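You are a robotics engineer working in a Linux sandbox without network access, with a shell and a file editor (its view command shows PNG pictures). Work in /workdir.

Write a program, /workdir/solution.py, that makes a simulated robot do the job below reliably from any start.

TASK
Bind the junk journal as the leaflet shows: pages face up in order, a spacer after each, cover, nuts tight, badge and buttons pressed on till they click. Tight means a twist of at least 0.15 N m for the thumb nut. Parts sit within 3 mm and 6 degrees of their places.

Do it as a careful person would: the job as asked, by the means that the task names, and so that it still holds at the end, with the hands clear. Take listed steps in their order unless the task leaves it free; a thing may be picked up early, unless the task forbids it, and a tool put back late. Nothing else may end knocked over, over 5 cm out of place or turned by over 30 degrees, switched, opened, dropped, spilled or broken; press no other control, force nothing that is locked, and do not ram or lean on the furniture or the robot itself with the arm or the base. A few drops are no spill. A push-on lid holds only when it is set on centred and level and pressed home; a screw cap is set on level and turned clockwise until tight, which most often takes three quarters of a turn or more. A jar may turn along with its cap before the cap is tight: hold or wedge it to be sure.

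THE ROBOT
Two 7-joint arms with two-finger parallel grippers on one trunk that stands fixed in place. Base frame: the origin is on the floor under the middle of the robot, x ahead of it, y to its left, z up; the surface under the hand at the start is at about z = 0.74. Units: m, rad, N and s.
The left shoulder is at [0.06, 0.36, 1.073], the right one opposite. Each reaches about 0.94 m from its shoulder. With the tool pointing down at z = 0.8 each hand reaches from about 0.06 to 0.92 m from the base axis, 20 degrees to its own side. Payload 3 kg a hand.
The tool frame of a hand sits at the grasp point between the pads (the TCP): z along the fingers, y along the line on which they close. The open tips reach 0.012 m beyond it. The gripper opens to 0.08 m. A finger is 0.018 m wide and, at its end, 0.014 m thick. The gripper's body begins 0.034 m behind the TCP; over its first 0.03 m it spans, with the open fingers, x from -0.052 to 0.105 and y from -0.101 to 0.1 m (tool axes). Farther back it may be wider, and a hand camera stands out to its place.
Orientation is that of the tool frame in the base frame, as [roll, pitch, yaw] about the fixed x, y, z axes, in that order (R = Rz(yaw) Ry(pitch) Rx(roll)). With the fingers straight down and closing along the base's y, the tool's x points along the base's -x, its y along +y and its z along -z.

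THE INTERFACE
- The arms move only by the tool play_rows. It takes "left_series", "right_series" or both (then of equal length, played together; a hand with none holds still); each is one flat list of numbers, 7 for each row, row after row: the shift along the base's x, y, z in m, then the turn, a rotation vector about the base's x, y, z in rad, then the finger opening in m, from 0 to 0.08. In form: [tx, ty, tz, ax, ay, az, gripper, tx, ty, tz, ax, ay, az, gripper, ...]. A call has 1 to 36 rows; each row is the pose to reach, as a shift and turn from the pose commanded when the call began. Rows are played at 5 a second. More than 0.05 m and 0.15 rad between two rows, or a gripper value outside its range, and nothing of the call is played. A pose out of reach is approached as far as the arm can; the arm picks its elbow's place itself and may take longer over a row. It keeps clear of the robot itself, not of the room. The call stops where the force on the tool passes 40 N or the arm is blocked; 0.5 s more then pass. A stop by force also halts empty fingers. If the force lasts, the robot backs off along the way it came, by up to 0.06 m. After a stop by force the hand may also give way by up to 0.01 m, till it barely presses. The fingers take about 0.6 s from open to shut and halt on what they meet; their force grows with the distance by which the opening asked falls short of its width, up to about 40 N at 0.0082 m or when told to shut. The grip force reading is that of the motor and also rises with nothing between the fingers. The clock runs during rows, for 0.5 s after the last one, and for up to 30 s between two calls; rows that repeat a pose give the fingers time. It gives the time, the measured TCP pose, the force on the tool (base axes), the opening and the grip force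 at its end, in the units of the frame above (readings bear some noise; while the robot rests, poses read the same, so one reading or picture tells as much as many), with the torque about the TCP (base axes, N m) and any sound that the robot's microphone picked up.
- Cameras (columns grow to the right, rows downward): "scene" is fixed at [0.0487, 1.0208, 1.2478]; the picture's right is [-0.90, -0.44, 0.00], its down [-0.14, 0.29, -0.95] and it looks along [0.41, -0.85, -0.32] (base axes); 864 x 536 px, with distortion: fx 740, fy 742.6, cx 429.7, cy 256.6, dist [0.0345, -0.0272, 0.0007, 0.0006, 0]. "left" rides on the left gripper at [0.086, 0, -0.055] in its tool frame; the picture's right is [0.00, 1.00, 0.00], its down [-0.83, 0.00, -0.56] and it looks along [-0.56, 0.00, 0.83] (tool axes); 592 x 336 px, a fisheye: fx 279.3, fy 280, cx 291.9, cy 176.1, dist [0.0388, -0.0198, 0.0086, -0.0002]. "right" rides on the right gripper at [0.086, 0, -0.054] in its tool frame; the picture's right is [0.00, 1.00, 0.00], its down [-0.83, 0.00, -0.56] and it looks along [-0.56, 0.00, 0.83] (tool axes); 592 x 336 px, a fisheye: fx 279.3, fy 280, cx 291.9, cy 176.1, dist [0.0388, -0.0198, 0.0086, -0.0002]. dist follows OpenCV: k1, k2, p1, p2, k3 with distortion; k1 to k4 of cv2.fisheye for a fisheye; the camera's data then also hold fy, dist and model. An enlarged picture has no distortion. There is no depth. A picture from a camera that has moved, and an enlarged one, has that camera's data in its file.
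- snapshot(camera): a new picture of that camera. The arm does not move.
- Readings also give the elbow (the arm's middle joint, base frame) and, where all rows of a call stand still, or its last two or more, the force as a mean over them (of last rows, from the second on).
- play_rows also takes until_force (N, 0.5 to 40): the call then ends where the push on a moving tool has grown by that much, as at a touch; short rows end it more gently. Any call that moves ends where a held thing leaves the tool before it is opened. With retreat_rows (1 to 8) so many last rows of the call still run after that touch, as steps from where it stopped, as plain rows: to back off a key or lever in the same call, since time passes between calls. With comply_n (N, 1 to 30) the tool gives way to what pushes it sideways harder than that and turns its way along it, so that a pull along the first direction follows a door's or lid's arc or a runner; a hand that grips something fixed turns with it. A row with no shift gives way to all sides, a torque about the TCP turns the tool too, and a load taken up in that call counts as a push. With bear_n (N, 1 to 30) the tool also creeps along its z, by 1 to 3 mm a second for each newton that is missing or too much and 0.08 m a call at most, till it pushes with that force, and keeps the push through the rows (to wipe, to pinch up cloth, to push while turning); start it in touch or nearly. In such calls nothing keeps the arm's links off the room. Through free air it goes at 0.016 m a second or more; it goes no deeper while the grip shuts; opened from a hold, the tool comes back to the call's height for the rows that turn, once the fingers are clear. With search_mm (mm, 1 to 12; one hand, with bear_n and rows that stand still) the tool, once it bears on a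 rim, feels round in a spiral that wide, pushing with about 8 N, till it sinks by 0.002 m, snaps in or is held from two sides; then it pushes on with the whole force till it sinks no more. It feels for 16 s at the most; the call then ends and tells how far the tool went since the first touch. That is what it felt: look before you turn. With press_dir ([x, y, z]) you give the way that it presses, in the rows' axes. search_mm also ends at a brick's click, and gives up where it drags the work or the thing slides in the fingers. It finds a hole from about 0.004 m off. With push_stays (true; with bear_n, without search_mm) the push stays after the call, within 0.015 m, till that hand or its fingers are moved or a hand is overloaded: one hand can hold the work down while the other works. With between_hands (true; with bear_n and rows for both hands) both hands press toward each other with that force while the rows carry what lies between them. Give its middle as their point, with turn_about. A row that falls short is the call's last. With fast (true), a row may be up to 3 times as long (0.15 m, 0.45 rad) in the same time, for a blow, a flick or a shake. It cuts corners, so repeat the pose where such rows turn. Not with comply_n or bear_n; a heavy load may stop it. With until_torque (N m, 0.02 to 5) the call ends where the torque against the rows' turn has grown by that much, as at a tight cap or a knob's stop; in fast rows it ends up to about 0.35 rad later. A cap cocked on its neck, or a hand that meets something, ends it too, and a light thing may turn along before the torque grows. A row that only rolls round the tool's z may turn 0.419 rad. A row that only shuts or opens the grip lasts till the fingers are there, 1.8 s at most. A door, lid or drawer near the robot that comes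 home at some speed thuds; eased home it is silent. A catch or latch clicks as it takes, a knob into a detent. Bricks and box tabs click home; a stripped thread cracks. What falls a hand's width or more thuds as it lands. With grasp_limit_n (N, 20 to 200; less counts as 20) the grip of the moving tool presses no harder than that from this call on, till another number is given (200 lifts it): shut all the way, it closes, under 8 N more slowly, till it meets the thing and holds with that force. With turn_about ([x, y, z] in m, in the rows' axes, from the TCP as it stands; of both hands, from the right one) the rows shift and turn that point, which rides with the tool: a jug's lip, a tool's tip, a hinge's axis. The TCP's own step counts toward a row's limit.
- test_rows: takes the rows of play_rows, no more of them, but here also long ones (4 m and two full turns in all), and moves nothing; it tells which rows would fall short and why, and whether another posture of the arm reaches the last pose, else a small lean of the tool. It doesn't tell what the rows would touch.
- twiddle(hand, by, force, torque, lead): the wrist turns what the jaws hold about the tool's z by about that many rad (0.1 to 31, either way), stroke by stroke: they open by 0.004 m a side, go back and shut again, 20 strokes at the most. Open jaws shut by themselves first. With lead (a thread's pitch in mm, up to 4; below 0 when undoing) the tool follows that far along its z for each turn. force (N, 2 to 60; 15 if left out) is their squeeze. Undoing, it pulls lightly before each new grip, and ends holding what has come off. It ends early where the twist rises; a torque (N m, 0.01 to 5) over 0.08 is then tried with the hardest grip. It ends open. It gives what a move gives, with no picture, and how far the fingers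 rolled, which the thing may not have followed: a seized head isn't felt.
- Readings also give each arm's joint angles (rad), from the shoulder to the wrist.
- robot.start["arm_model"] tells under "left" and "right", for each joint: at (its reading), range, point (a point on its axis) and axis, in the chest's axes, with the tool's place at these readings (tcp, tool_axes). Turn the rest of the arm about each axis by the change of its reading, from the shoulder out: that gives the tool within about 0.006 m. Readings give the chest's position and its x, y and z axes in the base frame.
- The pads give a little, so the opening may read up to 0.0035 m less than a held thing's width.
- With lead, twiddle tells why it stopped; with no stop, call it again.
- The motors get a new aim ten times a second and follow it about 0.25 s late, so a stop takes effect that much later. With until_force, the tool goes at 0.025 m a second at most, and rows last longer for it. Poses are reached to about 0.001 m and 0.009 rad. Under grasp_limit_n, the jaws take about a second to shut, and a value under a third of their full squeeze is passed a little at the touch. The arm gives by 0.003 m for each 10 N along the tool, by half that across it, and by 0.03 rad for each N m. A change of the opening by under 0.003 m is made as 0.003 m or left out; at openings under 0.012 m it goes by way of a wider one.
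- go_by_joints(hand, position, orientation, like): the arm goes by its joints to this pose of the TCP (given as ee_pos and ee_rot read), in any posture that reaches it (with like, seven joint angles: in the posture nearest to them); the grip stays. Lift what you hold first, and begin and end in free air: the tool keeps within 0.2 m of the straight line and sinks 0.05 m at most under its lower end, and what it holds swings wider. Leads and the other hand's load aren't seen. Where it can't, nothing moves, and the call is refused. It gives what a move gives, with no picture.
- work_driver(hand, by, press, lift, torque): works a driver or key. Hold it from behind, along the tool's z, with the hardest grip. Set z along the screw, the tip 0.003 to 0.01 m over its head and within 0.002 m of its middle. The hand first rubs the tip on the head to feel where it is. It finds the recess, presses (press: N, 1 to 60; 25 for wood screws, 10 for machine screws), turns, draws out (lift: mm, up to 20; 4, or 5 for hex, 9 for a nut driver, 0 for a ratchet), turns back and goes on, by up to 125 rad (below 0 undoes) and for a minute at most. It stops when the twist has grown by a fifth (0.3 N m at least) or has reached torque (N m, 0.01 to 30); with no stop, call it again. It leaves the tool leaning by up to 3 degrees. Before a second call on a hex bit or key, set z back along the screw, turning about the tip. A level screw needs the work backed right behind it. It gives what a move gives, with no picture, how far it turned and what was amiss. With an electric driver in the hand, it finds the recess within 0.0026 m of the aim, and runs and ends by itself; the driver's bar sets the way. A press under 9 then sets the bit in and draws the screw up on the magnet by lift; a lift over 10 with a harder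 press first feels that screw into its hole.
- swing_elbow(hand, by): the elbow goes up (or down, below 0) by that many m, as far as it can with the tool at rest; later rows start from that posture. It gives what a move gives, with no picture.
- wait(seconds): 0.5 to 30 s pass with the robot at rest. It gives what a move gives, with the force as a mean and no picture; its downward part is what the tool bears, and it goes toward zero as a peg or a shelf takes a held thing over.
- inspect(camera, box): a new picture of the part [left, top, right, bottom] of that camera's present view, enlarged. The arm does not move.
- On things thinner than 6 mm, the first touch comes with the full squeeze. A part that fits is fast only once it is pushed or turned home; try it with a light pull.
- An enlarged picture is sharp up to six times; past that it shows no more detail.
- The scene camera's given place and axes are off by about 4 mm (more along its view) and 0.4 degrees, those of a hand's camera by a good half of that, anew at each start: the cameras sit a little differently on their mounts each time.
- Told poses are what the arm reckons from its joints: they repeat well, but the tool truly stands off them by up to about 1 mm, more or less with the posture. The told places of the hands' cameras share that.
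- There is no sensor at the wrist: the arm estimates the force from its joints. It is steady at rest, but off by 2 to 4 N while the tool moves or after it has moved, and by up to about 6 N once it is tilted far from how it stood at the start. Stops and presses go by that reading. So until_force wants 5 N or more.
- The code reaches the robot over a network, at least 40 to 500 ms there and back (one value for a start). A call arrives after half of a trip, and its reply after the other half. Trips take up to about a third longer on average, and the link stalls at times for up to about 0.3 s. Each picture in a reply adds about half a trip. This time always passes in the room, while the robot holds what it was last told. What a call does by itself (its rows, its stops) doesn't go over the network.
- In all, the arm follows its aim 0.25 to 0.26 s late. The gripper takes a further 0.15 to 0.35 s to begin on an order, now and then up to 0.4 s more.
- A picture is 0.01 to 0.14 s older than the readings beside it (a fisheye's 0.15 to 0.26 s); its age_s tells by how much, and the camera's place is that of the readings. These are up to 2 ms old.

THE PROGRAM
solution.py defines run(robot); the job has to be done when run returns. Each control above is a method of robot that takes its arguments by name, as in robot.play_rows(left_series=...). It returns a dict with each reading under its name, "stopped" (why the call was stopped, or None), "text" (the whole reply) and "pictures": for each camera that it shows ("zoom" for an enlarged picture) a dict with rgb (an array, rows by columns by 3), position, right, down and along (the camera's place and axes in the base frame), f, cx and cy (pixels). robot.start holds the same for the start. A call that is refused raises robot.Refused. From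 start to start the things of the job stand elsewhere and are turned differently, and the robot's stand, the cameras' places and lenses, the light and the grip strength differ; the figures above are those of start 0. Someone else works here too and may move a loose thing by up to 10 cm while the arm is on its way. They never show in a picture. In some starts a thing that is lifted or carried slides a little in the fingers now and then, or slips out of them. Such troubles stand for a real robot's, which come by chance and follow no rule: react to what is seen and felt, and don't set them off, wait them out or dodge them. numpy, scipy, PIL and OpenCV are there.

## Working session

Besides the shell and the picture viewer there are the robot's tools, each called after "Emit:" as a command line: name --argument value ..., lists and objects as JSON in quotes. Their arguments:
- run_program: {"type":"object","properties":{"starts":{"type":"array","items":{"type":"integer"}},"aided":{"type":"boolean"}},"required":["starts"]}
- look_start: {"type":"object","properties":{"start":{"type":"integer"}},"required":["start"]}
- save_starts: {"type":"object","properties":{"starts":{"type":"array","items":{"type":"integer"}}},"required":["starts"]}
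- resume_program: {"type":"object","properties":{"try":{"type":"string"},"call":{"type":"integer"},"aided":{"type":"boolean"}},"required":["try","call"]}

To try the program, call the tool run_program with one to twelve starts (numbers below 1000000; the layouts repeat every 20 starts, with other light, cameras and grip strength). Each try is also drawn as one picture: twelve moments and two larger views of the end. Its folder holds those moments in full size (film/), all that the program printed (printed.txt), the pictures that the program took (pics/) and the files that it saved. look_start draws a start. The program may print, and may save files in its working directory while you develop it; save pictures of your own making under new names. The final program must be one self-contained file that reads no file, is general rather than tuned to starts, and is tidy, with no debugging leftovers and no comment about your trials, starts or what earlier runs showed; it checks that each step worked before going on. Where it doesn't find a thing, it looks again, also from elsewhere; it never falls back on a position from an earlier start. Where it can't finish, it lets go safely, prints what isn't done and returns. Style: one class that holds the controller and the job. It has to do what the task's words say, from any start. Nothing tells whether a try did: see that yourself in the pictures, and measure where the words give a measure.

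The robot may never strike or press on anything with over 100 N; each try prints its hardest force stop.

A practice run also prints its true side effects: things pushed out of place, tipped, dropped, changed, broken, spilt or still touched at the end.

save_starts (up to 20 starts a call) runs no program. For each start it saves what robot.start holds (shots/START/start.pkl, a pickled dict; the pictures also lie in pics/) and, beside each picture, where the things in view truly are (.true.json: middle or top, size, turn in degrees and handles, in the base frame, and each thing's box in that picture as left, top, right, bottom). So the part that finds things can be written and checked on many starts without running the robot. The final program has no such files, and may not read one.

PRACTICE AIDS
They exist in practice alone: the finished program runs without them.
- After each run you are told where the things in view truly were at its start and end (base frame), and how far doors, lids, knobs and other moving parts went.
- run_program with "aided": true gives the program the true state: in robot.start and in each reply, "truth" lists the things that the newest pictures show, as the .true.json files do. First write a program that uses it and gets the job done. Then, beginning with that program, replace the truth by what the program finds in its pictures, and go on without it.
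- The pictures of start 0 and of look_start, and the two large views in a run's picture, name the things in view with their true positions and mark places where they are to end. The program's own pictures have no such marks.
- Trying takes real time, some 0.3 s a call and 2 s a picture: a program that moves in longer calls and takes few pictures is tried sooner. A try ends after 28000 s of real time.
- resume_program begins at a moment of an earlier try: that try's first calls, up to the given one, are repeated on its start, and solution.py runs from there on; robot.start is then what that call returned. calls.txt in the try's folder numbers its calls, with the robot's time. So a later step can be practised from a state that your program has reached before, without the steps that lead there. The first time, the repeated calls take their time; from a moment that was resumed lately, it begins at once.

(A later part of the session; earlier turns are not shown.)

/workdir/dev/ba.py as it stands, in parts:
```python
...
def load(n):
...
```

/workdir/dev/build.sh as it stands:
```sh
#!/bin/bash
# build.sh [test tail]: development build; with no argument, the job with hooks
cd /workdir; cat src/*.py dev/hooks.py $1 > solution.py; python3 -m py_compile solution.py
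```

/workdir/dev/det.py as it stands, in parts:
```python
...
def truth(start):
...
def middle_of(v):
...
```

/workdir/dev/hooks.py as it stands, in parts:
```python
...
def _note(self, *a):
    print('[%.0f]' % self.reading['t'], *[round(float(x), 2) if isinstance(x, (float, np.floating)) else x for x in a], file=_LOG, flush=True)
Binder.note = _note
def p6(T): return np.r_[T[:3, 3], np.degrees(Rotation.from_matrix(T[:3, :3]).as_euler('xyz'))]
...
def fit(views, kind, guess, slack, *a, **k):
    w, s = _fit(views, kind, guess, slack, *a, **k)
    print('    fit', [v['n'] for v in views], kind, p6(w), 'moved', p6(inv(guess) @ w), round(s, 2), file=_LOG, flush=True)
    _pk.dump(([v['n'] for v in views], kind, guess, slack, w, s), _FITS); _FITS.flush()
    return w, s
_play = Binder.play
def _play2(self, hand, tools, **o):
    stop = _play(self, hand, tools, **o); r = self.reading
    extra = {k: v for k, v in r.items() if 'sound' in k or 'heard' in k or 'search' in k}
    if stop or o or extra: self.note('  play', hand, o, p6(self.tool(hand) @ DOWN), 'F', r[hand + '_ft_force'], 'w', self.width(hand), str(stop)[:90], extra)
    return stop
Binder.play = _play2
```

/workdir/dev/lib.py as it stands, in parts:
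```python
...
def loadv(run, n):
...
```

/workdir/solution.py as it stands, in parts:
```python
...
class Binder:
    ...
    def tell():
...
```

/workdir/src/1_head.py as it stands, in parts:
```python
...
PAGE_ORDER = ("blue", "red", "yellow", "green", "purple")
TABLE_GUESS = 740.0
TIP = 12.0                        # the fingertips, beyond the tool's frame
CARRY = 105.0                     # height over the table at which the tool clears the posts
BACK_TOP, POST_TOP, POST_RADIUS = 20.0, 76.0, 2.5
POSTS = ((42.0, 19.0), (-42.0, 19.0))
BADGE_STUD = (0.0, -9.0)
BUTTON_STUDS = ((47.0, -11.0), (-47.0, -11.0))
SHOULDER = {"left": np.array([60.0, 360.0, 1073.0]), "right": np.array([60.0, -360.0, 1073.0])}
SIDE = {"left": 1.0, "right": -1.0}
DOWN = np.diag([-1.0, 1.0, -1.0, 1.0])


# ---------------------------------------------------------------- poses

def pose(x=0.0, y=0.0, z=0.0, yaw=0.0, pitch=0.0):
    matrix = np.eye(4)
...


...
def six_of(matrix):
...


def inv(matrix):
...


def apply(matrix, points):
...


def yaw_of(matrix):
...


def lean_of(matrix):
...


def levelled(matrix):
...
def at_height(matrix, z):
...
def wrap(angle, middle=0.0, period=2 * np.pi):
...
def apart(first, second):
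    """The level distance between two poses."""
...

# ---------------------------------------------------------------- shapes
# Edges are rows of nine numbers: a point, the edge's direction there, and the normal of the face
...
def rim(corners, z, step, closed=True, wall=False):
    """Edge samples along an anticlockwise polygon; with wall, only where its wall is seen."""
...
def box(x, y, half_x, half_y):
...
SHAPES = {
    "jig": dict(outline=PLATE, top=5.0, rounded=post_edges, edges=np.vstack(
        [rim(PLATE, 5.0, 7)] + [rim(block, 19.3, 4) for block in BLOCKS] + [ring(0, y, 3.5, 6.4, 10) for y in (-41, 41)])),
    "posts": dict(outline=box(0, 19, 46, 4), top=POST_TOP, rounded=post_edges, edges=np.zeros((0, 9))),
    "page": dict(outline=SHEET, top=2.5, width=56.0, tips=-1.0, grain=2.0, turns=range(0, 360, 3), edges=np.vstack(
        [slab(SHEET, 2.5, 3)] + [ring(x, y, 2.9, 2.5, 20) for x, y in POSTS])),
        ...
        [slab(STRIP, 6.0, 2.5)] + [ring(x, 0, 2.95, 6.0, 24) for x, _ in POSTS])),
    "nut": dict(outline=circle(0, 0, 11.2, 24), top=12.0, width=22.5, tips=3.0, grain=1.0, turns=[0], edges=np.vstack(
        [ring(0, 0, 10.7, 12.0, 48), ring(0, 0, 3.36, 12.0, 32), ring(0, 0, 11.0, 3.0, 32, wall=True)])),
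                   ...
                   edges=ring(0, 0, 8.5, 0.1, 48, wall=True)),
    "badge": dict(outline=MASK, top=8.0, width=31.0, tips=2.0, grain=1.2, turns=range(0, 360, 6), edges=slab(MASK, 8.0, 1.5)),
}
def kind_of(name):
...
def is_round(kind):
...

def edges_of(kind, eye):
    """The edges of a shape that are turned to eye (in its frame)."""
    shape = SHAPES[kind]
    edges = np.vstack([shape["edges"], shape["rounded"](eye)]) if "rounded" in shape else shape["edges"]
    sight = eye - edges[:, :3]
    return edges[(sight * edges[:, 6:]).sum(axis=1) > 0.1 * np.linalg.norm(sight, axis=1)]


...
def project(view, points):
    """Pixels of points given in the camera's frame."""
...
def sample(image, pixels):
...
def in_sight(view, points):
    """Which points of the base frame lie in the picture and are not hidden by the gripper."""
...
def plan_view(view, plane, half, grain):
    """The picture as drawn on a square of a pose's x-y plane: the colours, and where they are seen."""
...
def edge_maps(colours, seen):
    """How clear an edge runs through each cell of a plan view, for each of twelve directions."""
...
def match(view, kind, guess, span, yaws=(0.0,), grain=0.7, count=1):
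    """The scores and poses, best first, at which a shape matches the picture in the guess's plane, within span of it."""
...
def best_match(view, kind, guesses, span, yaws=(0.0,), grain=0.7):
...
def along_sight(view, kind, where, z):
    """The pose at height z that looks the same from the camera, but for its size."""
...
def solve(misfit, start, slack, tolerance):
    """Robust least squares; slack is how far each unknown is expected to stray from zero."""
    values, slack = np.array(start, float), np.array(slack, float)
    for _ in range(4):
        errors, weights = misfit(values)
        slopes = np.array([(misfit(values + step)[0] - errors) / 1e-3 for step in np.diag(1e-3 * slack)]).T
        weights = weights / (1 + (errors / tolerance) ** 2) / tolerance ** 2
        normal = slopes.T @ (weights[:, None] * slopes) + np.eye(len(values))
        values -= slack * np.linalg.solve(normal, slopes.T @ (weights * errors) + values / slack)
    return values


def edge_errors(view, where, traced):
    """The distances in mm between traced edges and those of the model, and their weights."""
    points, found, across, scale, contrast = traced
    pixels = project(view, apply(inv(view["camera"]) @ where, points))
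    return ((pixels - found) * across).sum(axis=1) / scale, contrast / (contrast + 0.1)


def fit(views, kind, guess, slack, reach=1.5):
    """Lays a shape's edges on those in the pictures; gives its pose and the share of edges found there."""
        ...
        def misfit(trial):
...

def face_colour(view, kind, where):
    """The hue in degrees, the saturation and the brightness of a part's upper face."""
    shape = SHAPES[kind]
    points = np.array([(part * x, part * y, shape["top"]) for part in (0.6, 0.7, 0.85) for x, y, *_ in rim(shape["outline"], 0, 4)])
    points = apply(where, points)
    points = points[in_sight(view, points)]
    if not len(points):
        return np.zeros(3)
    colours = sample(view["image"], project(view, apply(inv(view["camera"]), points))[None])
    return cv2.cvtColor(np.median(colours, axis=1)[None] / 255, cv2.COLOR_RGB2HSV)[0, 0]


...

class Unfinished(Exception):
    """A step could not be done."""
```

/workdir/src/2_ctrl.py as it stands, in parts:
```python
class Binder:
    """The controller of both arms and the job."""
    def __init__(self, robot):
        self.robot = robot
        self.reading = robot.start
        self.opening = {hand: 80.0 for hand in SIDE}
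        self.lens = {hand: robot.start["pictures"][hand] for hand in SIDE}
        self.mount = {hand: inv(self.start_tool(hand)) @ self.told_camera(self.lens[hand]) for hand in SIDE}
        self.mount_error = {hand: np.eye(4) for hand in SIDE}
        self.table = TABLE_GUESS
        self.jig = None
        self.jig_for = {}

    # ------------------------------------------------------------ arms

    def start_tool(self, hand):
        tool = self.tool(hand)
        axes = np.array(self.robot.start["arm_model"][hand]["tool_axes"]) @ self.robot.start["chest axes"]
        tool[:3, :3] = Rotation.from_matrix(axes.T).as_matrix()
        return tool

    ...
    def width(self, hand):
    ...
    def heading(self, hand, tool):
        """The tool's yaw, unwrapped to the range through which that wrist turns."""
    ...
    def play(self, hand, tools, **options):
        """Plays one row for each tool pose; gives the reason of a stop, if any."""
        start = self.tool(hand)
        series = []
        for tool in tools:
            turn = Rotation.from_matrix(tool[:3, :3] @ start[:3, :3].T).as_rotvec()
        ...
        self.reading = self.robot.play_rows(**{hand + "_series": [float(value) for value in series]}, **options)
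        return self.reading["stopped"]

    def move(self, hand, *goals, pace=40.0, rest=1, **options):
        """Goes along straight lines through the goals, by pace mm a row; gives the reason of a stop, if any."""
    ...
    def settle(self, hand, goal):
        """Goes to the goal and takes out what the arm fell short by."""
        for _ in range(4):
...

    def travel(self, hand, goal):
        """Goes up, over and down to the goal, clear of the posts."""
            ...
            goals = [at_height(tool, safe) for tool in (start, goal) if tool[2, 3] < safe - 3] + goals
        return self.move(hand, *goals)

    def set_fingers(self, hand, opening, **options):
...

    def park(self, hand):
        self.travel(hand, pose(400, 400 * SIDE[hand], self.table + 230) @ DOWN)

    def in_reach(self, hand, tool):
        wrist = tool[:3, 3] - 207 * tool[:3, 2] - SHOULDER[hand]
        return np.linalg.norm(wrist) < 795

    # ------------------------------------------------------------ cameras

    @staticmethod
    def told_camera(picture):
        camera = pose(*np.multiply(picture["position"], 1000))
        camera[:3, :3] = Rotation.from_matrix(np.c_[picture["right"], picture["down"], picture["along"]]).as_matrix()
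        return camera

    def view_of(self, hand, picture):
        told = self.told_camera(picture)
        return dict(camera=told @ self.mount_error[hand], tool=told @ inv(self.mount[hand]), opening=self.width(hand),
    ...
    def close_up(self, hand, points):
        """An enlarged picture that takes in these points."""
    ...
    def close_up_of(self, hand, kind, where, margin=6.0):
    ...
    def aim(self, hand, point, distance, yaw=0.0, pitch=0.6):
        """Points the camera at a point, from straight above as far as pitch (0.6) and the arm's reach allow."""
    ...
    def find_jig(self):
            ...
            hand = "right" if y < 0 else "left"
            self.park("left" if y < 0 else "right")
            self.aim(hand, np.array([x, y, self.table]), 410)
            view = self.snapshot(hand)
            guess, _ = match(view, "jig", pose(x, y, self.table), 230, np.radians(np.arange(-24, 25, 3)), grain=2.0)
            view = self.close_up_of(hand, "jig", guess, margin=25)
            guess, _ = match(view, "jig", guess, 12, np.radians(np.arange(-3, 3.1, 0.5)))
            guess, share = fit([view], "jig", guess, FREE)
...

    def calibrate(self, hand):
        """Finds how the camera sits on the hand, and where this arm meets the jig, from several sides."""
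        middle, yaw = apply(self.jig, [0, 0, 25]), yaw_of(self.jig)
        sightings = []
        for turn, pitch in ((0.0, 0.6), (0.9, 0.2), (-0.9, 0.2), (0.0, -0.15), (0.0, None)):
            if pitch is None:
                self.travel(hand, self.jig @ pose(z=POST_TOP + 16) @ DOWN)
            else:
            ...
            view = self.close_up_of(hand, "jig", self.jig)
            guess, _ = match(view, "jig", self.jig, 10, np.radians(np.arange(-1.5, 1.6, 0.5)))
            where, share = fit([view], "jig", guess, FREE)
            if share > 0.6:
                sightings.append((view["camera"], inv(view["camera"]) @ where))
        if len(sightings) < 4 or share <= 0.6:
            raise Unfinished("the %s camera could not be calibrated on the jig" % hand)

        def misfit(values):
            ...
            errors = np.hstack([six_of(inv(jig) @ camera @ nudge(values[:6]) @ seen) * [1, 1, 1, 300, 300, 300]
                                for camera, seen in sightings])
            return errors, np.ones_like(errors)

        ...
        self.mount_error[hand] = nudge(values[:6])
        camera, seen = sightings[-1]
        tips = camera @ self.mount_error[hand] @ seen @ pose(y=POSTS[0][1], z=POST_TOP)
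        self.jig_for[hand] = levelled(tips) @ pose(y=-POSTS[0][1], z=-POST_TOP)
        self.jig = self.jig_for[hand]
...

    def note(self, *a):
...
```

View /workdir/dev/v.png

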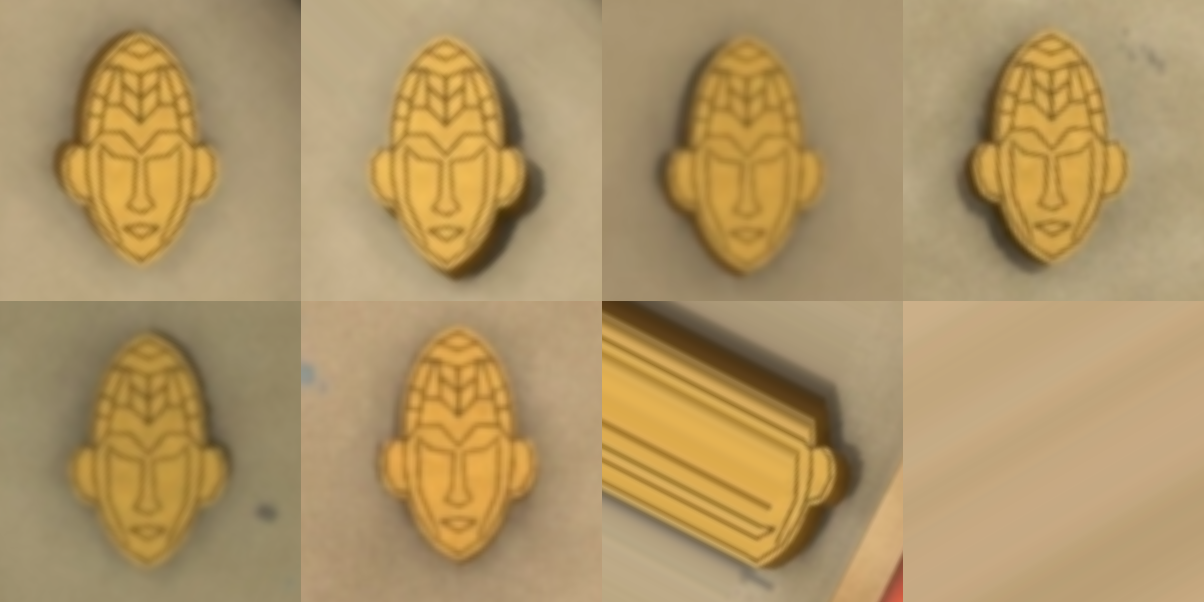

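```bash
cd /workdir; python3 - <<'E'
s=open('src/1_head.py').read()
s=s.replace('''TABLE_GUESS = 740.0
''','''# The range of hue (degrees), of saturation and of brightness (0 to 1) of each part's upper face.
COLOURS = {"blue": (165, 260, 0.15, 1, 0, 1), "red": (-15, 19, 0.5, 1, 0, 1), "yellow": (32, 62, 0.5, 1, 0.4, 1),
           "green": (68, 160, 0.25, 1, 0, 1), "purple": (265, 343, 0.2, 1, 0, 1), "cover": (0, 360, 0, 0.35, 0, 0.55),
           "spacer": (5, 36, 0.2, 0.62, 0, 1), "badge": (25, 60, 0.4, 1, 0, 1), "nut": (0, 360, 0, 1, 0, 1),
           "button": (0, 360, 0, 0.5, 0.3, 1)}
TABLE_GUESS = 740.0
''')
s=s.replace("CARRY = 105.0 ","CARRY = 110.0 ")
s=s.replace('''DOWN = np.diag([-1.0, 1.0, -1.0, 1.0])
''','''DOWN = np.diag([-1.0, 1.0, -1.0, 1.0])
# The undersides of the gripper's body, its rear box, its camera and its wrist: x from, x to, half width, z.
GRIPPER = ((-22, 22, 94, -34), (-24, 24, 102, -42), (-54, -24, 45, -44), (74, 111, 15, -50), (-50, 50, 100, -105))
BODY = np.array([(x, y, z) for low, high, half, z in GRIPPER
                 for x in np.linspace(low, high, 8) for y in np.linspace(-half, half, half // 3 + 1)])
''')
s=s.replace('''width=22.5, tips=3.0''','''width=22.5, tips=5.5''').replace("width=31.0, tips=2.0, grain=1.2, turns=range(0, 360, 6)","width=31.0, tips=2.0, grain=1.2, turns=range(0, 360, 5)")
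i=s.index('def face_colour'); j=s.index('FREE = ')
s=s[:i]+'''def has_colour(view, name, where):
    """Whether the upper face of what lies there has the colour of that part."""
    shape = SHAPES[kind_of(name)]
    points = apply(where, [(part * x, part * y, shape["top"]) for part in (0.6, 0.7, 0.85)
                           for x, y in rim(shape["outline"], 0, 4)[:, :2]])
    seen = in_sight(view, points)
    if seen.mean() < 0.3:
        return False
    colours = sample(view["image"], project(view, apply(inv(view["camera"]), points[seen]))[None])
    hue, saturation, brightness = cv2.cvtColor(np.median(colours, axis=1)[None] / 255, cv2.COLOR_RGB2HSV)[0, 0]
    lows, highs = np.reshape(COLOURS[name], (3, 2)).T
    values = np.array([lows[0] + (hue - lows[0]) % 360, saturation, min(brightness, 1)])
    return bool(((lows <= values) & (values <= highs)).all())


def sightings(view, kind, middle, span):
    """The scores and poses, best first, of what has the outline of a kind of part, within span of a point on the table."""
    shape = SHAPES[kind]
    rough = [found for z in ((3.0, 14.0) if is_long(kind) else (0.0,)) for found in match(
        view, kind, pose(z=z) @ pose(*middle), span, np.radians(shape["turns"]), shape["grain"], count=12)]
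    fine = np.radians({"badge": range(0, 360, 3), "spacer": range(-3, 4), "nut": [0], "button": [0]}.get(
        kind, [*range(-3, 4), *range(177, 184)]))
    found = []
    for score, where in sorted(rough, key=lambda item: -item[0]):
        if score > 0.42 and all(apart(where, other) > 10 for _, other in found):
            guesses = [along_sight(view, kind, where, middle[2] + z) for z in (0, 5, 9.5, 14)]
            found.append(best_match(view, kind, guesses, 4, fine, 0.6))
    return sorted([item for item in found if item[0] > shape["least"]], key=lambda item: -item[0])


def clutter_map(view, plane, half):
    """How clear an edge lies at each mm of a square of the plane; what isn't seen counts as a faint one."""
    return np.clip(2 * np.max(edge_maps(*plan_view(view, plane, half, 1.0)), axis=0) - 0.4, 0, 1)


def slack_of(kind, shift=3.0, height=3.0, lean=0.05):
    """How far a fit may shift, lift, lean and turn a kind of part."""
    return shift, shift, height, lean, lean, 1e-4 if is_round(kind) else 0.05


class Slipped(Exception):
    """The part has left the fingers."""


'''+s[s.index('class Unfinished'):]
s=s.replace('''def edges_of(''','''def is_long(kind):
    return kind in ("page", "cover", "spacer")


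def edges_of(''')
for k,v in (('page',.58),('cover',.64),('spacer',.52),('nut',.64),('button',.62),('badge',.48)):
    import re
    s=re.sub(r'("%s": dict\(outline=.*?)(grain=)'%k, r'\1least=%s, \2'%v, s, count=1)
open('src/1_head.py','w').write(s)

s=open('src/2_ctrl.py').read()
s=s.replace('''        self.jig_for = {}
''','''        self.jig_for = {}
        self.play_in_jig = np.eye(4)      # the loose back cover, in the jig's frame
        self.stack_top = BACK_TOP
        self.hand = None                  # the hand at work
        self.grip_width = None            # the opening at which it holds a part
        self.resting_place = None         # where that part can be put down
        self.hints = {name: [] for name in COLOURS}
        self.heard = ""
''')
s=s.replace('''        return self.reading["stopped"]
''','''        self.heard += str(self.reading.get("heard", ""))
        if self.grip_width is not None and self.width(hand) < 0.6 * self.grip_width:
            self.grip_width = None
            raise Slipped
        return self.reading["stopped"]
''')
s=s.replace('''        for _ in range(4):
            stop = self.move(hand, goal, pace=15.0)
            error = six_of(inv(goal) @ self.tool(hand))
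            if stop or (np.linalg.norm(error[:2]) < 0.3 and abs(error[2]) < 0.5 and np.linalg.norm(error[3:]) < 0.004):
                break
        return stop
''','''        for _ in range(4):
            self.move(hand, goal, pace=15.0, rest=2)
            error = six_of(inv(goal) @ self.tool(hand))
            if np.linalg.norm(error[:2]) < 0.3 and abs(error[2]) < 0.5 and np.linalg.norm(error[3:]) < 0.004:
                break
        return np.linalg.norm(error[:3]) < 2 and np.linalg.norm(error[3:]) < 0.03

    def lower(self, hand, goal, force=8):
        """Goes down to the goal or until it touches; gives the height that is left."""
        last = np.inf
        while self.move(hand, goal, pace=5.0, until_force=force) and self.tool(hand)[2, 3] < last - 0.8:
            last = self.tool(hand)[2, 3]
        return self.tool(hand)[2, 3] - goal[2, 3]

    def lift(self, hand, height, pace=10.0):
        self.move(hand, pose(z=height) @ self.tool(hand), pace=pace, rest=0)
''')
s=s.replace('"""Goes to the goal and takes out what the arm fell short by."""','"""Goes to the goal and takes out what the arm fell short by; tells whether it got there."""')
s=s.replace("return self.move(hand, *goals)","return self.move(hand, *goals, rest=3)")
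s=s.replace('''    def park(self, hand):
        self.travel(hand, pose(400, 400 * SIDE[hand], self.table + 230) @ DOWN)

    def in_reach(self, hand, tool):
        wrist = tool[:3, 3] - 207 * tool[:3, 2] - SHOULDER[hand]
        return np.linalg.norm(wrist) < 795
''','''    def park(self, hand):
        self.travel(hand, pose(350, 430 * SIDE[hand], self.table + 280) @ DOWN)

    def use(self, hand):
        """Gets the other arm out of the way, and takes the jig's place as this arm reckons it."""
        if hand != self.hand:
            self.park("left" if hand == "right" else "right")
            self.hand = hand
        if hand in self.jig_for:
            self.jig = self.jig_for[hand]
            self.table = self.jig[2, 3]

    def in_reach(self, hand, tool):
        wrist = tool[:3, 3] - 207 * tool[:3, 2] - SHOULDER[hand]
        roll = SIDE[hand] * (self.heading(hand, tool) - np.arctan2(wrist[1], wrist[0]))
        return np.linalg.norm(wrist) < 795 and -3.3 < roll < 1.75
''')
s=s.replace('''            self.park("left" if y < 0 else "right")
''','''            self.use(hand)
''')
s=s.replace('guess, _ = match(view, "jig", pose(x, y, self.table), 230, np.radians(np.arange(-24, 25, 3)), grain=2.0)','_, guess = match(view, "jig", pose(x, y, self.table), 230, np.radians(np.arange(-24, 25, 3)), grain=2.0)[0]')
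s=s.replace('guess, _ = match(view, "jig", guess, 12, np.radians(np.arange(-3, 3.1, 0.5)))','_, guess = match(view, "jig", guess, 12, np.radians(np.arange(-3, 3.1, 0.5)))[0]')
s=s.replace('guess, _ = match(view, "jig", self.jig, 10, np.radians(np.arange(-1.5, 1.6, 0.5)))','_, guess = match(view, "jig", self.jig, 10, np.radians(np.arange(-1.5, 1.6, 0.5)))[0]')
s=s.replace('FREE','slack_of("jig")')
s=s.replace('''        middle, yaw = apply(self.jig, [0, 0, 25]), yaw_of(self.jig)
        sightings = []''','''        self.use(hand)
        middle, yaw = apply(self.jig, [0, 0, 25]), yaw_of(self.jig)
        looks = []''').replace('sightings.append','looks.append').replace('len(sightings)','len(looks)').replace('in sightings]','in looks]').replace('= sightings[-1]','= looks[-1]')
s=s.replace('''self.travel(hand, self.jig @ pose(z=POST_TOP + 16) @ DOWN)''','''self.travel(hand, self.jig @ OVERLOOK)''')
i=s.index('        self.jig_for[hand] = levelled(tips)')
s=s[:i]+'''        jig = levelled(tips) @ pose(y=-POSTS[0][1], z=-POST_TOP)
        self.note("calibrated", hand, values * ([1] * 3 + [1000] * 3 + [1] * 3 + [1000] * 3), six_of(jig), misfit(values)[0].std())

        # A touch on the back cover tells how the heights that the camera gives stand to the fingertips.
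        self.opening[hand] = 10.0
        self.settle(hand, jig @ pose(z=CARRY - 20) @ DOWN)
        rise = self.lower(hand, jig @ pose(z=BACK_TOP + TIP - 4) @ DOWN, force=6) - 4
        self.note("touch", rise)
        if abs(rise) > 3.5:
            raise Unfinished("the back cover was not felt where it was seen")
        self.mount_error[hand] = inv(self.mount[hand]) @ pose(z=-rise) @ self.mount[hand] @ self.mount_error[hand]
        self.jig_for[hand] = pose(z=rise) @ jig
        self.use(hand)
        self.move(hand, self.jig @ OVERLOOK, pace=20.0)
        self.opening[hand] = 80.0
'''
open('src/2_ctrl.py','w').write(s)
s=open('src/1_head.py').read()
s=s.replace('''# ---------------------------------------------------------------- shapes''','''OVERLOOK = pose(z=POST_TOP + 18) @ DOWN     # the tool, in the jig's frame, when its camera checks the book


# ---------------------------------------------------------------- shapes''')
open('src/1_head.py','w').write(s)
E
cat > src/3_job.py <<'E'

    # ------------------------------------------------------------ finding parts

    def book(self):
        """The frame of the back cover with its posts."""
        return self.jig @ self.play_in_jig

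    def hand_for(self, spot):
        hands = ["left", "right"] if apply(inv(self.jig), spot)[1] > 95 else ["right", "left"]
        return next((hand for hand in hands if self.in_reach(hand, pose(*spot) @ pose(z=30) @ DOWN)), hands[0])

    def look(self, hand, spot, distance=380.0):
        """An enlarged picture of the table round a spot, from above."""
        self.use(hand)
        self.opening[hand] = 80.0
        self.aim(hand, spot, distance, yaw_of(self.jig))
        return self.close_up(hand, [spot + (x, y, 0) for x, y in box(0, 0, 170, 170)])

    def loose_parts(self, view, kind, spot):
        """The names and poses of the parts of a kind that lie round a spot, those of the book left out."""
        parts = []
        for score, where in sightings(view, kind, np.r_[spot[:2], self.table], 170):
            x, y, _ = apply(inv(self.jig), where[:3, 3])
            names = [name for name in COLOURS if kind_of(name) == kind and has_colour(view, name, where)]
            self.note("  sighting", kind, names, score, six_of(inv(self.jig) @ where))
            if names and x < 200 and (abs(x) > 72 or abs(y) > 40):
                parts.append((names[0], where))
        return parts

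    def find(self, name, mistaken):
        """Looks where such a part was seen, then all over the table; gives the hand, its picture and the part's pose."""
        kind = kind_of(name)
        first = {"page": (50, 200), "cover": (50, -200), "spacer": (-140, 200)}.get(kind, (-110, -110))
        sweep = sorted(((x, y, 0) for x in (-140, 50) for y in range(-460, 461, 230)),
                       key=lambda spot: np.hypot(spot[0] - first[0], spot[1] - first[1]))
        sweep = list(apply(self.jig, sweep + [(-45, y, 0) for y in range(-345, 346, 230)]))
        for _ in range(25):
            if not self.hints[name] and not sweep:
                break
            spot = (self.hints[name] or sweep).pop(0)
            hand = self.hand_for(spot)
            view = self.look(hand, spot)
            parts = [(other, where) for other, where in self.loose_parts(view, kind, spot)
                     if sum(apart(where, wrong) < 10 for wrong in mistaken) < 2]
            near = [where for other, where in parts if other == name and apart(where, pose(*spot)) < 110
                    and self.hand_for(where[:3, 3]) == hand][:1]
            for other, where in parts:
                hints = [hint for hint in self.hints[other] if apart(where, pose(*hint)) > 20]
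                self.hints[other] = hints if near and where is near[0] else hints + [at_height(where, self.table)[:3, 3]]
            if near:
                return hand, view, near[0]
        raise Unfinished("the %s was not found" % name)

    def pin_down(self, hand, name, view, where):
        """The pose of a part that was seen from above, from a second picture close by; None if it isn't there."""
        kind = kind_of(name)
        close = self.close_up_of(hand, kind, where, margin=12)
        yaws = np.radians([0] if is_round(kind) else np.arange(-3, 3.1, 0.75))
        guesses = [along_sight(view, kind, where, where[2, 3] + rise) for rise in (-4, 0, 4)]
        score, guess = best_match(close, kind, guesses, 6, yaws, 0.45)
        if is_long(kind):
            guess, share = fit([close], kind, guess, slack_of(kind))
        else:
            height = min(np.arange(self.table, self.table + 25, 0.5), key=lambda z: apart(
                along_sight(view, kind, where, z), along_sight(close, kind, guess, z)))
            guess = along_sight(close, kind, guess, self.table if height < self.table + 3 else height)
            guess, share = fit([close], kind, guess, slack_of(kind, height=0.05, lean=0.01))
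        self.note("pinned", name, score, share, six_of(inv(where) @ guess))
        if share < 0.65 or not has_colour(close, name, guess):
            return None
        return levelled(guess) if lean_of(guess) < 0.02 else guess

    # ------------------------------------------------------------ taking parts

    def headroom(self, tool):
        """How far the gripper's body stays from the book, and from the leaflet that leans behind it."""
        x, y, z = apply(inv(self.book()) @ tool, BODY).T
        radius = POST_RADIUS if self.stack_top < POST_TOP - 12 else 12.0
        gaps = [np.linalg.norm(np.maximum([abs(x) - 68, abs(y) - 28, z - self.stack_top - 5], 0), axis=0)]
        gaps += [np.linalg.norm(np.maximum([np.hypot(x - post_x, y - post_y) - radius, z - POST_TOP - 3], 0), axis=0)
                 for post_x, post_y in POSTS]
        foot = max(150.0, apply(inv(self.book()), tool[:3, 3])[0] + 40)
        return np.min(gaps), np.min(foot + 0.5 * z - x)

    def choose_grip(self, hand, kind, view, where, blocked):
        """The grip with most room: the tool's pose on the part, the opening, and whether the part can be fitted so."""
        shape = SHAPES[kind]
        outline = np.c_[shape["outline"], np.zeros(len(shape["outline"]))]
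        eye = apply(inv(where), view["camera"][:3, 3])
        shadow = np.vstack([outline, eye + (outline - eye) * eye[2] / (eye[2] - shape["top"])])[:, 1::-1]
        own = cv2.fillConvexPoly(np.zeros((201, 201), np.uint8), cv2.convexHull(np.round(shadow + 100).astype(np.int32)), 1)
        clutter = clutter_map(view, where, 100) * (cv2.distanceTransform(1 - own, cv2.DIST_L2, 3) > 3.5)
        clutter = cv2.GaussianBlur(clutter, (0, 0), 2.0)
        shifts = {"page": (0, -10, 10, -45, 45), "cover": (0, -10, 10, -45, 45), "spacer": (0, -50, 50)}.get(kind, (0,))
        best, best_cost = None, np.inf
        for turn in np.radians(range(0, 360, 180 if is_long(kind) else 10)):
            across = apply(pose(yaw=-turn), outline)[:, 1]
            half = np.ptp(across) / 2
            for shift in shifts:
                jaws = pose(yaw=turn) @ pose(shift, across.max() - half)
                fingers = apply(jaws, [(x, side * y, 0) for x in range(-10, 11, 2) for y in half + np.arange(1, 20, 2)
                                       for side in (-1, 1)])
                crowding = 100 * sample(clutter, fingers[None, :, 1::-1] + 100).mean()
                crowding += 30 * sum(apart(where @ jaws, other) < 15 and abs(wrap(yaw_of(inv(other) @ where @ jaws), 0, np.pi)) < 0.45
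                                     for other in blocked)
                for pitch in (0.0, -0.35, 0.35):
                    grip = jaws @ pose(-4 * np.sign(pitch), 0, shape["tips"] + 5.5 * abs(pitch), 0, pitch) @ pose(z=TIP) @ DOWN
                    ready = (pitch == 0 and abs(shift) < 12 and (turn == 0 or kind == "spacer" or is_round(kind)))
                    to_book, to_leaflet = self.headroom(where @ grip)
                    cost = (crowding + (0 if ready else 15 if is_long(kind) else 7) + 8 * abs(pitch)
                            + 0.7 * abs(self.heading(hand, where @ grip) - yaw_of(self.jig))
                            + 0.2 * max(0, 10 - to_book) + 0.15 * max(0, 10 - to_leaflet))
                    if cost < best_cost and to_book > (1 if is_long(kind) else 4) and self.in_reach(hand, where @ grip):
                        best, best_cost = (grip, 2 * half + 8, ready), cost
        self.note("grip", best and (six_of(best[0] @ DOWN), best[1:]), best_cost)
        return best

    def free_place(self, hand, kind):
        """A place on the bare table where a part has room for the fingers on both sides."""
        spot = apply(self.jig, [-150, -130, 0])
        plane = pose(*spot, yaw_of(self.jig))
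        view = self.look(hand, spot)
        colours, seen = plan_view(view, plane, 170, 1.0)
        brightness = colours.sum(axis=2)
        clutter = clutter_map(view, plane, 170) + (~seen | (brightness < 0.5 * np.median(brightness[seen])))
        half_x, half_y = np.abs(SHAPES[kind]["outline"]).max(axis=0).astype(int) + (15, 32)
        crowding = cv2.blur(clutter.astype(np.float32), (2 * half_y + 1, 2 * half_x + 1))
        places = [(crowding[170 + x, 170 + y] + 2e-5 * np.hypot(x, y), x, y) for x in range(-40, 61, 10) for y in range(-110, 111, 10)]
        for _, x, y in sorted(places):
            place = plane @ pose(x, y)
            tool = place @ pose(z=TIP) @ DOWN
            if self.in_reach(hand, tool) and min(self.headroom(tool)) > 25:
                return place
        raise Unfinished("there is no room to put the %s down" % kind)

    def close_on(self, hand, kind, where, grip):
        """Goes down round a part and grips it; gives its pose in the tool's frame, or None."""
        goal = where @ grip
        self.settle(hand, at_height(goal, max(goal[2, 3] + 15, self.table + TIP + 28)))
        left = self.lower(hand, goal)
        self.note("  left over", left)
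        if left > max(1.5, SHAPES[kind]["top"] - SHAPES[kind]["tips"] - 2.6):
            return None
        if self.reading["stopped"]:
            self.lift(hand, 0.5)
        asked = self.opening[hand] - 8
        self.set_fingers(hand, 0.0)
        self.note("  width", self.width(hand), self.reading[hand + "_finger_force"])
        if not (0.6 * asked if kind == "badge" else asked - 4) < self.width(hand) < asked + 2:
            self.set_fingers(hand, asked + 8)
            return None
        self.grip_width = self.width(hand)
        return inv(self.tool(hand)) @ where

    def release(self, hand):
        """Opens the fingers a little and takes the hand up."""
        self.grip_width = None
        self.set_fingers(hand, min(self.width(hand) + 8, 80.0))
        self.lift(hand, 12, pace=6.0)
        self.move(hand, at_height(self.tool(hand), max(self.tool(hand)[2, 3], self.table + CARRY - 10)), pace=20.0, rest=0)

    def put_down(self, hand, name, held):
        """Lays the part in the hand on its resting place."""
        goal = self.resting_place @ inv(held)
        if not self.in_reach(hand, goal) or abs(wrap(self.heading(hand, goal), yaw_of(self.jig))) > 3.2:
            goal = self.resting_place @ pose(yaw=0.8 * SIDE[hand]) @ inv(held)
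        self.hints[name].insert(0, at_height(self.resting_place, self.table)[:3, 3])
        self.travel(hand, pose(z=30) @ goal)
        self.lower(hand, goal, force=6)
        self.release(hand)

    def fetch(self, name):
        """Finds a part and takes it so that it can be fitted; gives the hand and the part's pose in the tool's frame."""
        kind, blocked, mistaken, bench = kind_of(name), [], [], None
        for _ in range(10):
            hand, view, where = self.find(name, mistaken)
            choice = self.choose_grip(hand, kind, view, where, blocked)
            if choice is None:
                mistaken += [where, where]
                continue
            grip, opening, ready = choice
            if not ready and bench is None:
                bench = self.free_place(hand, kind)
            self.opening[hand] = opening
            above = pose(z=45) @ where @ grip
            self.travel(hand, above)
            self.hints[name].insert(0, at_height(where, self.table)[:3, 3])
            if np.linalg.norm(six_of(inv(above) @ self.tool(hand)) * [1, 1, 1, 50, 50, 50]) > 6:
                blocked.append(where @ grip @ DOWN)
                continue
            pinned = self.pin_down(hand, name, view, where)
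            if pinned is None:
                mistaken.append(where)
                continue
            held = self.close_on(hand, kind, pinned, grip)
            if held is None:
                blocked.append(pinned @ grip @ DOWN)
                self.move(hand, above, pace=15.0)
                continue
            self.hints[name].pop(0)
            self.resting_place = pinned if ready else bench
            self.lift(hand, 15, pace=5.0)
            if is_round(kind) or kind == "spacer":
                turn = pose(yaw=round(yaw_of(grip @ DOWN) / np.pi) * np.pi if kind == "spacer" else yaw_of(grip @ DOWN))
                held, self.resting_place = held @ turn, self.resting_place @ (turn if ready else np.eye(4))
            if ready:
                return hand, held
            self.put_down(hand, name, held)
            blocked, bench = [], None
        raise Unfinished("the %s could not be picked up" % name)

    def measure_hold(self, hand, kind, held):
        """Where the part sits in the fingers now; None if the picture doesn't tell."""
        view = self.close_up_of(hand, kind, self.tool(hand) @ held, margin=6 if is_long(kind) else 10)
        guess = view["tool"] @ held
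        slack = slack_of(kind) if is_long(kind) else slack_of(kind, 2.0, 1.0, 0.03)
        fits = [fit([view], kind, guess, slack)]
        if fits[0][1] < 0.92:
            starts = [match(view, kind, guess @ pose(z=drop, pitch=pitch), 10, grain=0.5)[0]
                      for drop in (2, 0, -2, -4) for pitch in np.radians(range(-18, 19, 3))]
            fits += [fit([view], kind, start, slack, reach=1.0) for _, start in sorted(starts, key=lambda item: -item[0])[:5]]
        where, share = max(fits, key=lambda item: item[1])
        self.note("held", six_of(DOWN @ inv(view["tool"]) @ where) * [1, 1, 1, 57.3, 57.3, 57.3], share, fits[0][1])
        return inv(view["tool"]) @ where if share > 0.7 else None

    def line_up(self, hand, name, held, hover):
        """Brings the part in the hand to a pose, going by how it sits in the fingers; gives that, or None if it was put down."""
        kind = kind_of(name)
        high = at_height(hover, max(hover[2, 3], self.table + CARRY - TIP))
        if apart(self.tool(hand) @ held, hover) > 10:
            self.travel(hand, high @ inv(held))
        for goal in (high, hover, hover):
            measured = self.measure_hold(hand, kind, held)
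            if measured is None or lean_of(measured) > 0.15 or abs(measured[0, 3]) > (16 if is_long(kind) else 6):
                self.put_down(hand, name, held if measured is None else measured)
                return None
            change = np.linalg.norm(six_of(inv(held) @ measured) * [1, 1, 1, 40, 40, 40])
            held = measured
            if goal is hover and change < 0.5 and np.linalg.norm(six_of(inv(hover) @ self.tool(hand) @ held)[:3]) < 0.6:
                break
            self.settle(hand, hover @ inv(held))
        return held

    # ------------------------------------------------------------ fitting parts

    def overlook(self, hand):
        """Looks at the book from above its middle, and notes where its posts stand."""
        self.opening[hand] = 80.0
        self.travel(hand, self.jig @ OVERLOOK)
        return self.close_up(hand, apply(self.book(), [(x, y, z) for x, y in box(0, 0, 74, 34) for z in (self.stack_top, POST_TOP)]))

    def is_seated(self, hand, name, place):
        """Whether the part lies at its place on the book."""
        kind = kind_of(name)
        view = self.overlook(hand)
        posts, share = fit([view], "posts", self.book(), (0.5, 0.5, 1e-3, 1e-5, 1e-5, 0.005), reach=1.0)
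        self.note("posts", six_of(inv(self.jig) @ posts), share)
        if share > 0.6:
            self.play_in_jig = levelled(inv(self.jig) @ posts)
        if not is_long(kind):
            view = self.close_up_of(hand, kind, self.book() @ place)
        where, share = fit([view], kind, self.book() @ place, slack_of(kind, 1.0, 1.5, 0.02))
        error = six_of(inv(self.book() @ place) @ where)
        self.note("seated?", name, error * [1, 1, 1, 57.3, 57.3, 57.3], share, has_colour(view, name, where))
        return (share > 0.55 and np.linalg.norm(error[:2]) < 2 and abs(error[2]) < 2 and np.linalg.norm(error[3:]) < 0.06
                and has_colour(view, name, where))

    def thread(self, hand, name, held, place):
        """Slides the page, spacer or cover in the hand down the posts."""
        for _ in range(4):
            seat = self.book() @ place
            held = self.line_up(hand, name, held, at_height(seat, self.table + POST_TOP + 5))
            if held is None:
                return
            goal = seat @ inv(held)
            tips = seat[2, 3] + (6.0 if name == "spacer" else 0.3)     # the fingers stay over the ornament, or the page, below
            goal = at_height(goal, max(goal[2, 3] + 0.3, tips + TIP))
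            self.lower(hand, goal)
            height = (self.tool(hand) @ held)[2, 3] - self.table
            self.note("  down at", height, place[2, 3])
            if height < POST_TOP - 4:
                self.release(hand)
                return
            self.lift(hand, 7, pace=4.0)
        self.put_down(hand, name, held)

    def screw_on(self, hand, name, held, place):
        """Sets the nut in the hand on its post and turns it until it is tight."""
        for _ in range(4):
            seat = self.book() @ place
            held = self.line_up(hand, name, held, at_height(seat, self.table + POST_TOP + 4))
            if held is None:
                return
            self.lower(hand, seat @ inv(held), force=6)
            height = (self.tool(hand) @ held)[2, 3] - self.table
            self.note("  down at", height, place[2, 3])
            if height < POST_TOP - 3:
                break
            self.lift(hand, 6, pace=4.0)
        else:
            self.put_down(hand, name, held)
            return
        self.grip_width = None
        self.set_fingers(hand, 34.0)
        stops = 0
        for _ in range(9):
            # The fingertips pass over the button's stud.
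            self.settle(hand, pose(*seat[:3, 3], yaw_of(self.tool(hand) @ DOWN)) @ pose(z=7.0 + TIP) @ DOWN)
            self.reading = self.robot.twiddle(hand=hand, by=1.5 if stops else 10.0, force=40, torque=TWIST, lead=0.8)
            self.opening[hand] = self.width(hand)
            self.note("  twiddle", six_of(inv(seat) @ self.tool(hand) @ DOWN), self.reading["text"].split("finger_force")[-1].replace("\n", " ")[-260:])
            stops = stops + 1 if "twist" in str(self.reading["stopped"]) or "too hard" in str(self.reading["stopped"]) else 0
            if stops == 2:
                break
        self.release(hand)

    def press_on(self, hand, name, held, place):
        """Presses the badge or button in the hand onto its stud until it clicks."""
        for attempt in range(4):
            seat = self.book() @ place
            held = self.line_up(hand, name, held, pose(z=11) @ seat)
            if held is None:
                return
            self.heard = ""
            self.lower(hand, seat @ inv(held), force=6)
            self.note("  down at", six_of(inv(seat) @ self.tool(hand) @ held))
            for force in (12, 21, 30):
                if "snap" not in self.heard:
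                    self.play(hand, [self.tool(hand)] * 8, bear_n=force)
                    self.note("  pressed", force, six_of(inv(seat) @ self.tool(hand) @ held), self.heard)
            if "snap" in self.heard:
                self.release(hand)
                return
            self.lift(hand, 8, pace=4.0)
        self.put_down(hand, name, held)

    def add(self, name, place, method):
        """Fetches a part and fits it by the method, until it is seen at its place."""
        for _ in range(6):
            self.note("=====", name)
            try:
                hand, held = self.fetch(name)
                method(hand, name, held, place)
            except Slipped:
                self.note("SLIPPED", six_of(inv(self.jig) @ self.tool(self.hand) @ DOWN), self.reading["stopped"])
                self.hints[name].insert(0, at_height(self.tool(self.hand), self.table)[:3, 3])
                self.release(self.hand)
            if self.is_seated(self.hand, name, place):
                return
        raise Unfinished("the %s could not be fitted" % name)

    def steps(self):
        """The parts in the leaflet's order: name, place on the book, method."""
        height = BACK_TOP
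        for name in [name for page in PAGE_ORDER for name in (page, "spacer")] + ["cover"]:
            yield name, pose(0, POSTS[0][1] if name == "spacer" else 0, height), self.thread
            height += SHAPES[kind_of(name)]["top"]
        for x, y in POSTS:
            yield "nut", pose(x, y, height), self.screw_on
        yield "badge", pose(*BADGE_STUD, height), self.press_on
        for x, y in BUTTON_STUDS:
            # Turned so, the fingers pass between the nut and the badge.
            yield "button", pose(x, y, height, -0.87 * np.sign(x)), self.press_on

    def bind(self):
        steps = list(self.steps())
        try:
            self.find_jig()
            for hand in ("right", "left"):
                self.calibrate(hand)
            while steps:
                name, place, method = steps[0]
                self.add(name, place, method)
                if method == self.thread:
                    self.stack_top = place[2, 3] + SHAPES[kind_of(name)]["top"]
                steps.pop(0)
            print("The journal is bound.")
        except (Unfinished, self.robot.Refused) as trouble:
            print("Stopped: %s. Not fitted: %s." % (trouble, ", ".join(step[0] for step in steps)))
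        self.park(self.hand)


def run(robot):
    Binder(robot).bind()
E
sed -i 's/^TABLE_GUESS = 740.0/TWIST = 0.3                       # N m on a nut: twice what counts as tight, as the arm feels it only roughly\nTABLE_GUESS = 740.0/' src/1_head.py
python3 - <<'E'
s=open('/workdir/dev/hooks.py').read()
s=s.replace("    print('    fit', [v['n'] for v in views], kind, p6(w), 'moved', p6(inv(guess) @ w), round(s, 2), file=_LOG, flush=True)\n","")
s=s.replace("print('[%.0f]' % self.reading['t'],","print('[%.0f v%d]' % (self.reading['t'], len(_VIEWS) - 1),")
s=s[:s.index('_play = Binder.play')]+'''_play = Binder.play
def _play2(self, hand, tools, **o):
    try: return _play(self, hand, tools, **o)
    finally:
        r = self.reading; stop = r['stopped']
        if (stop and 'changed by as much' not in stop) or r.get('heard'): self.note('  PLAY', hand, o, p6(inv(self.jig if self.jig is not None else np.eye(4)) @ self.tool(hand) @ DOWN), 'F', r[hand + '_ft_force'], 'w', self.width(hand), str(stop)[:200], r.get('heard'))
Binder.play = _play2
'''
open('/workdir/dev/hooks.py','w').write(s)
E
dev/build.sh; python3 -m pyflakes solution.py 2>/dev/null | head; cat > /tmp/a.py <<'E'
exec(open('/workdir/dev/det.py').read().split("if __name__")[0])
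class F: start = pickle.load(open('/workdir/shots/0/start.pkl','rb'))
Binder.note=lambda self,*a: print(*a) if a[0]=='grip' else None
for run,ns in [('011_start30',(7,8,9)),('011_start32',(7,8,16)),('011_start35',(7,)),('011_start39',(7,)),('011_start21',(7,16)),('011_start29',(8,)),('006_start3',(7,9)),('006_start5',(16,))]:
  for n in ns:
    v=loadv(run,n); b=Binder(F); b.jig=v['jig']; b.table=v['table']
    for nm,p in truth(int(run.split('start')[1])):
        if np.linalg.norm(p[:2,3]-middle_of(v)[:2])<130:
            b.stack_top=66.5 if not is_long(kind_of(nm)) else 37
            t0=time.time(); print(run[-7:],n,nm,p6(inv(b.jig)@p)[[0,1,5]].round(),end=' '); b.choose_grip(v['hand'],kind_of(nm),v,p,[])
print(time.time()-t0)
E
python3 /tmp/a.py | sed 's/array//; s/np.float64//; s/np.True_/T/'
```

```text
start30 7 red [  28. -136.   -1.] grip (([10.,  0., 11.,  0.,  0.,  0.]), ((64.0), T)) 25.801457993129645
start30 7 button [  22.  -67. -169.] grip (([ 0.02,  0.11, 14.2 , -0.24,  0.29,  1.38]), ((24.935309867559674), False)) 14.569678880595458
start30 8 nut [-169.  -27. -127.] grip (([ 0.  ,  0.  , 17.5 , -0.  , -0.  , -2.97]), ((30.3147612372551), True)) 5.245654895064595
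start30 9 nut [ -83. -298. -112.] grip (([ 0. ,  0. , 17.5,  0. ,  0. ,  0.7]), ((30.3147612372551), True)) 7.057286232353494
start30 9 button [-112. -404. -177.] grip (([ 0.  ,  0.  , 13.  ,  0.  ,  0.  ,  2.09]), ((25.0), True)) 5.918730144475633
start32 7 red [  44. -131.    3.] grip (([-10.,   0.,  11.,   0.,   0.,   0.]), ((64.0), T)) 14.394542538433038
start32 7 button [120.   9.  76.] grip (([ 0.06, -0.1 , 14.2 ,  0.18,  0.32, -1.04]), ((25.0), False)) 22.298515707334506
start32 8 nut [-135.   19.  -27.] grip (([ 0.  ,  0.  , 17.5 ,  0.  ,  0.  ,  0.35]), ((30.314761237255098), True)) 7.3098262680261445
start32 8 badge [-205. -134.  -84.] grip (([-0.33,  0.58, 14.  ,  0.  ,  0.  ,  0.52]), ((40.06236650439298), False)) 12.122568320417386
start32 16 blue [ 27. 233.  -2.] grip (([-10.,   0.,  11.,   0.,   0.,   0.]), ((64.0), T)) 14.216027383686981
start32 16 yellow [ 52. 144.   3.] grip (([-10.,   0.,  11.,   0.,   0.,   0.]), ((64.0), T)) 20.314704640315924
start32 16 green [ 40. 315.   0.] grip (([-10.,   0.,  11.,   0.,   0.,   0.]), ((64.0), T)) 11.81948892139758
start35 7 red [  35. -131.    1.] grip (([-10.,   0.,  11.,   0.,   0.,   0.]), ((64.0), T)) 16.374087733711374
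start35 7 nut [139. -34. 150.] grip (([ 0.  ,  0.  , 17.5 , -0.  , -0.  , -2.27]), ((30.314761237255098), True)) 8.5982545523397
start39 7 red [  40. -133.    6.] grip (([10.,  0., 11.,  0.,  0.,  0.]), ((64.0), T)) 18.55879058317768
start39 7 nut [ 127.   66. -110.] grip (([ 0.  ,  0.  , 17.5 ,  0.  ,  0.  ,  1.75]), ((30.3147612372551), True)) 10.38978508440702
start21 7 red [  38. -143.   -4.] grip (([10.,  0., 11.,  0.,  0.,  0.]), ((64.0), T)) 43.27679946322092
start21 7 nut [114. -76. -23.] grip (([ 0.  ,  0.  , 17.5 ,  0.  ,  0.  ,  0.52]), ((30.4), True)) 8.600779831970367
start21 16 blue [ 38. 225.   0.] grip (([-10.,   0.,  11.,   0.,   0.,   0.]), ((64.0), T)) 18.33604598094208
start21 16 yellow [ 51. 138. -10.] grip (([ 0.,  0., 11.,  0.,  0.,  0.]), ((64.0), T)) 18.09585378178541
start21 16 green [ 45. 322.   1.] grip (([10.,  0., 11.,  0.,  0.,  0.]), ((64.0), T)) 17.639980815002918
start29 8 nut [-191.  -39.   55.] grip (([ 0. ,  0. , 17.5,  0. ,  0. ,  0.7]), ((30.3147612372551), True)) 6.2172902471201
start29 8 nut [-128.   46.  -35.] grip (([ 0.  ,  0.  , 17.5 ,  0.  ,  0.  ,  0.35]), ((30.314761237255098), True)) 11.432775937442793
start29 8 badge [-94. -96. -88.] grip (([ 0.  ,  0.  , 14.  ,  0.  ,  0.  ,  1.75]), ((54.08900284097134), False)) 12.502598968190886
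_start3 7 badge [ 11. -75.  27.] grip (([-0.04, -0.11, 15.2 ,  0.34,  0.23, -1.9 ]), ((51.978304871468254), False)) 19.42946794271681
_start3 7 button [-162.  -53. -138.] grip (([ 0.  ,  0.  , 13.  , -0.  , -0.  , -2.44]), ((24.935309867559678), True)) 4.2917530011430385
_start3 7 button [-116. -168.  111.] grip (([ 0.  ,  0.  , 13.  , -0.  , -0.  , -1.57]), ((25.0), True)) 2.970907753711625
_start3 9 red [  35. -141.   -0.] grip (([ 0.,  0., 11.,  0.,  0.,  0.]), ((64.0), T)) 22.061088233001463
_start3 9 purple [  40. -314.   -0.] grip (([-10.,   0.,  11.,   0.,   0.,   0.]), ((64.0), T)) 7.015778689391844
_start3 9 cover [  34. -230.    4.] grip (([ 0.,  0., 11.,  0.,  0.,  0.]), ((64.0), T)) 10.282433924897152
_start5 16 blue [ 40. 223.  -4.] grip (([-10.,   0.,  11.,   0.,   0.,   0.]), ((64.0), T)) 20.352283129491028
_start5 16 spacer [-125.  275.   -0.] grip (([ 0.,  0., 13.,  0.,  0.,  0.]), ((22.0), T)) 24.83047537283753
_start5 16 yellow [ 36. 131.   9.] grip (([-10.,   0.,  11.,   0.,   0.,   0.]), ((64.0), T)) 13.615563919152526
_start5 16 spacer [-125.  225.   -0.] grip (([ 0.,  0., 13.,  0.,  0.,  0.]), ((22.0), T)) 23.176561874912725
_start5 16 green [ 50. 307.  -1.] grip (([10.,  0., 11.,  0.,  0.,  0.]), ((64.0), T)) 23.669577900990163
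_start5 16 spacer [-125.  188.    1.] grip (([ 0.,  0., 13.,  0.,  0.,  0.]), ((22.0), T)) 26.019886234294592
0.015390396118164062
```

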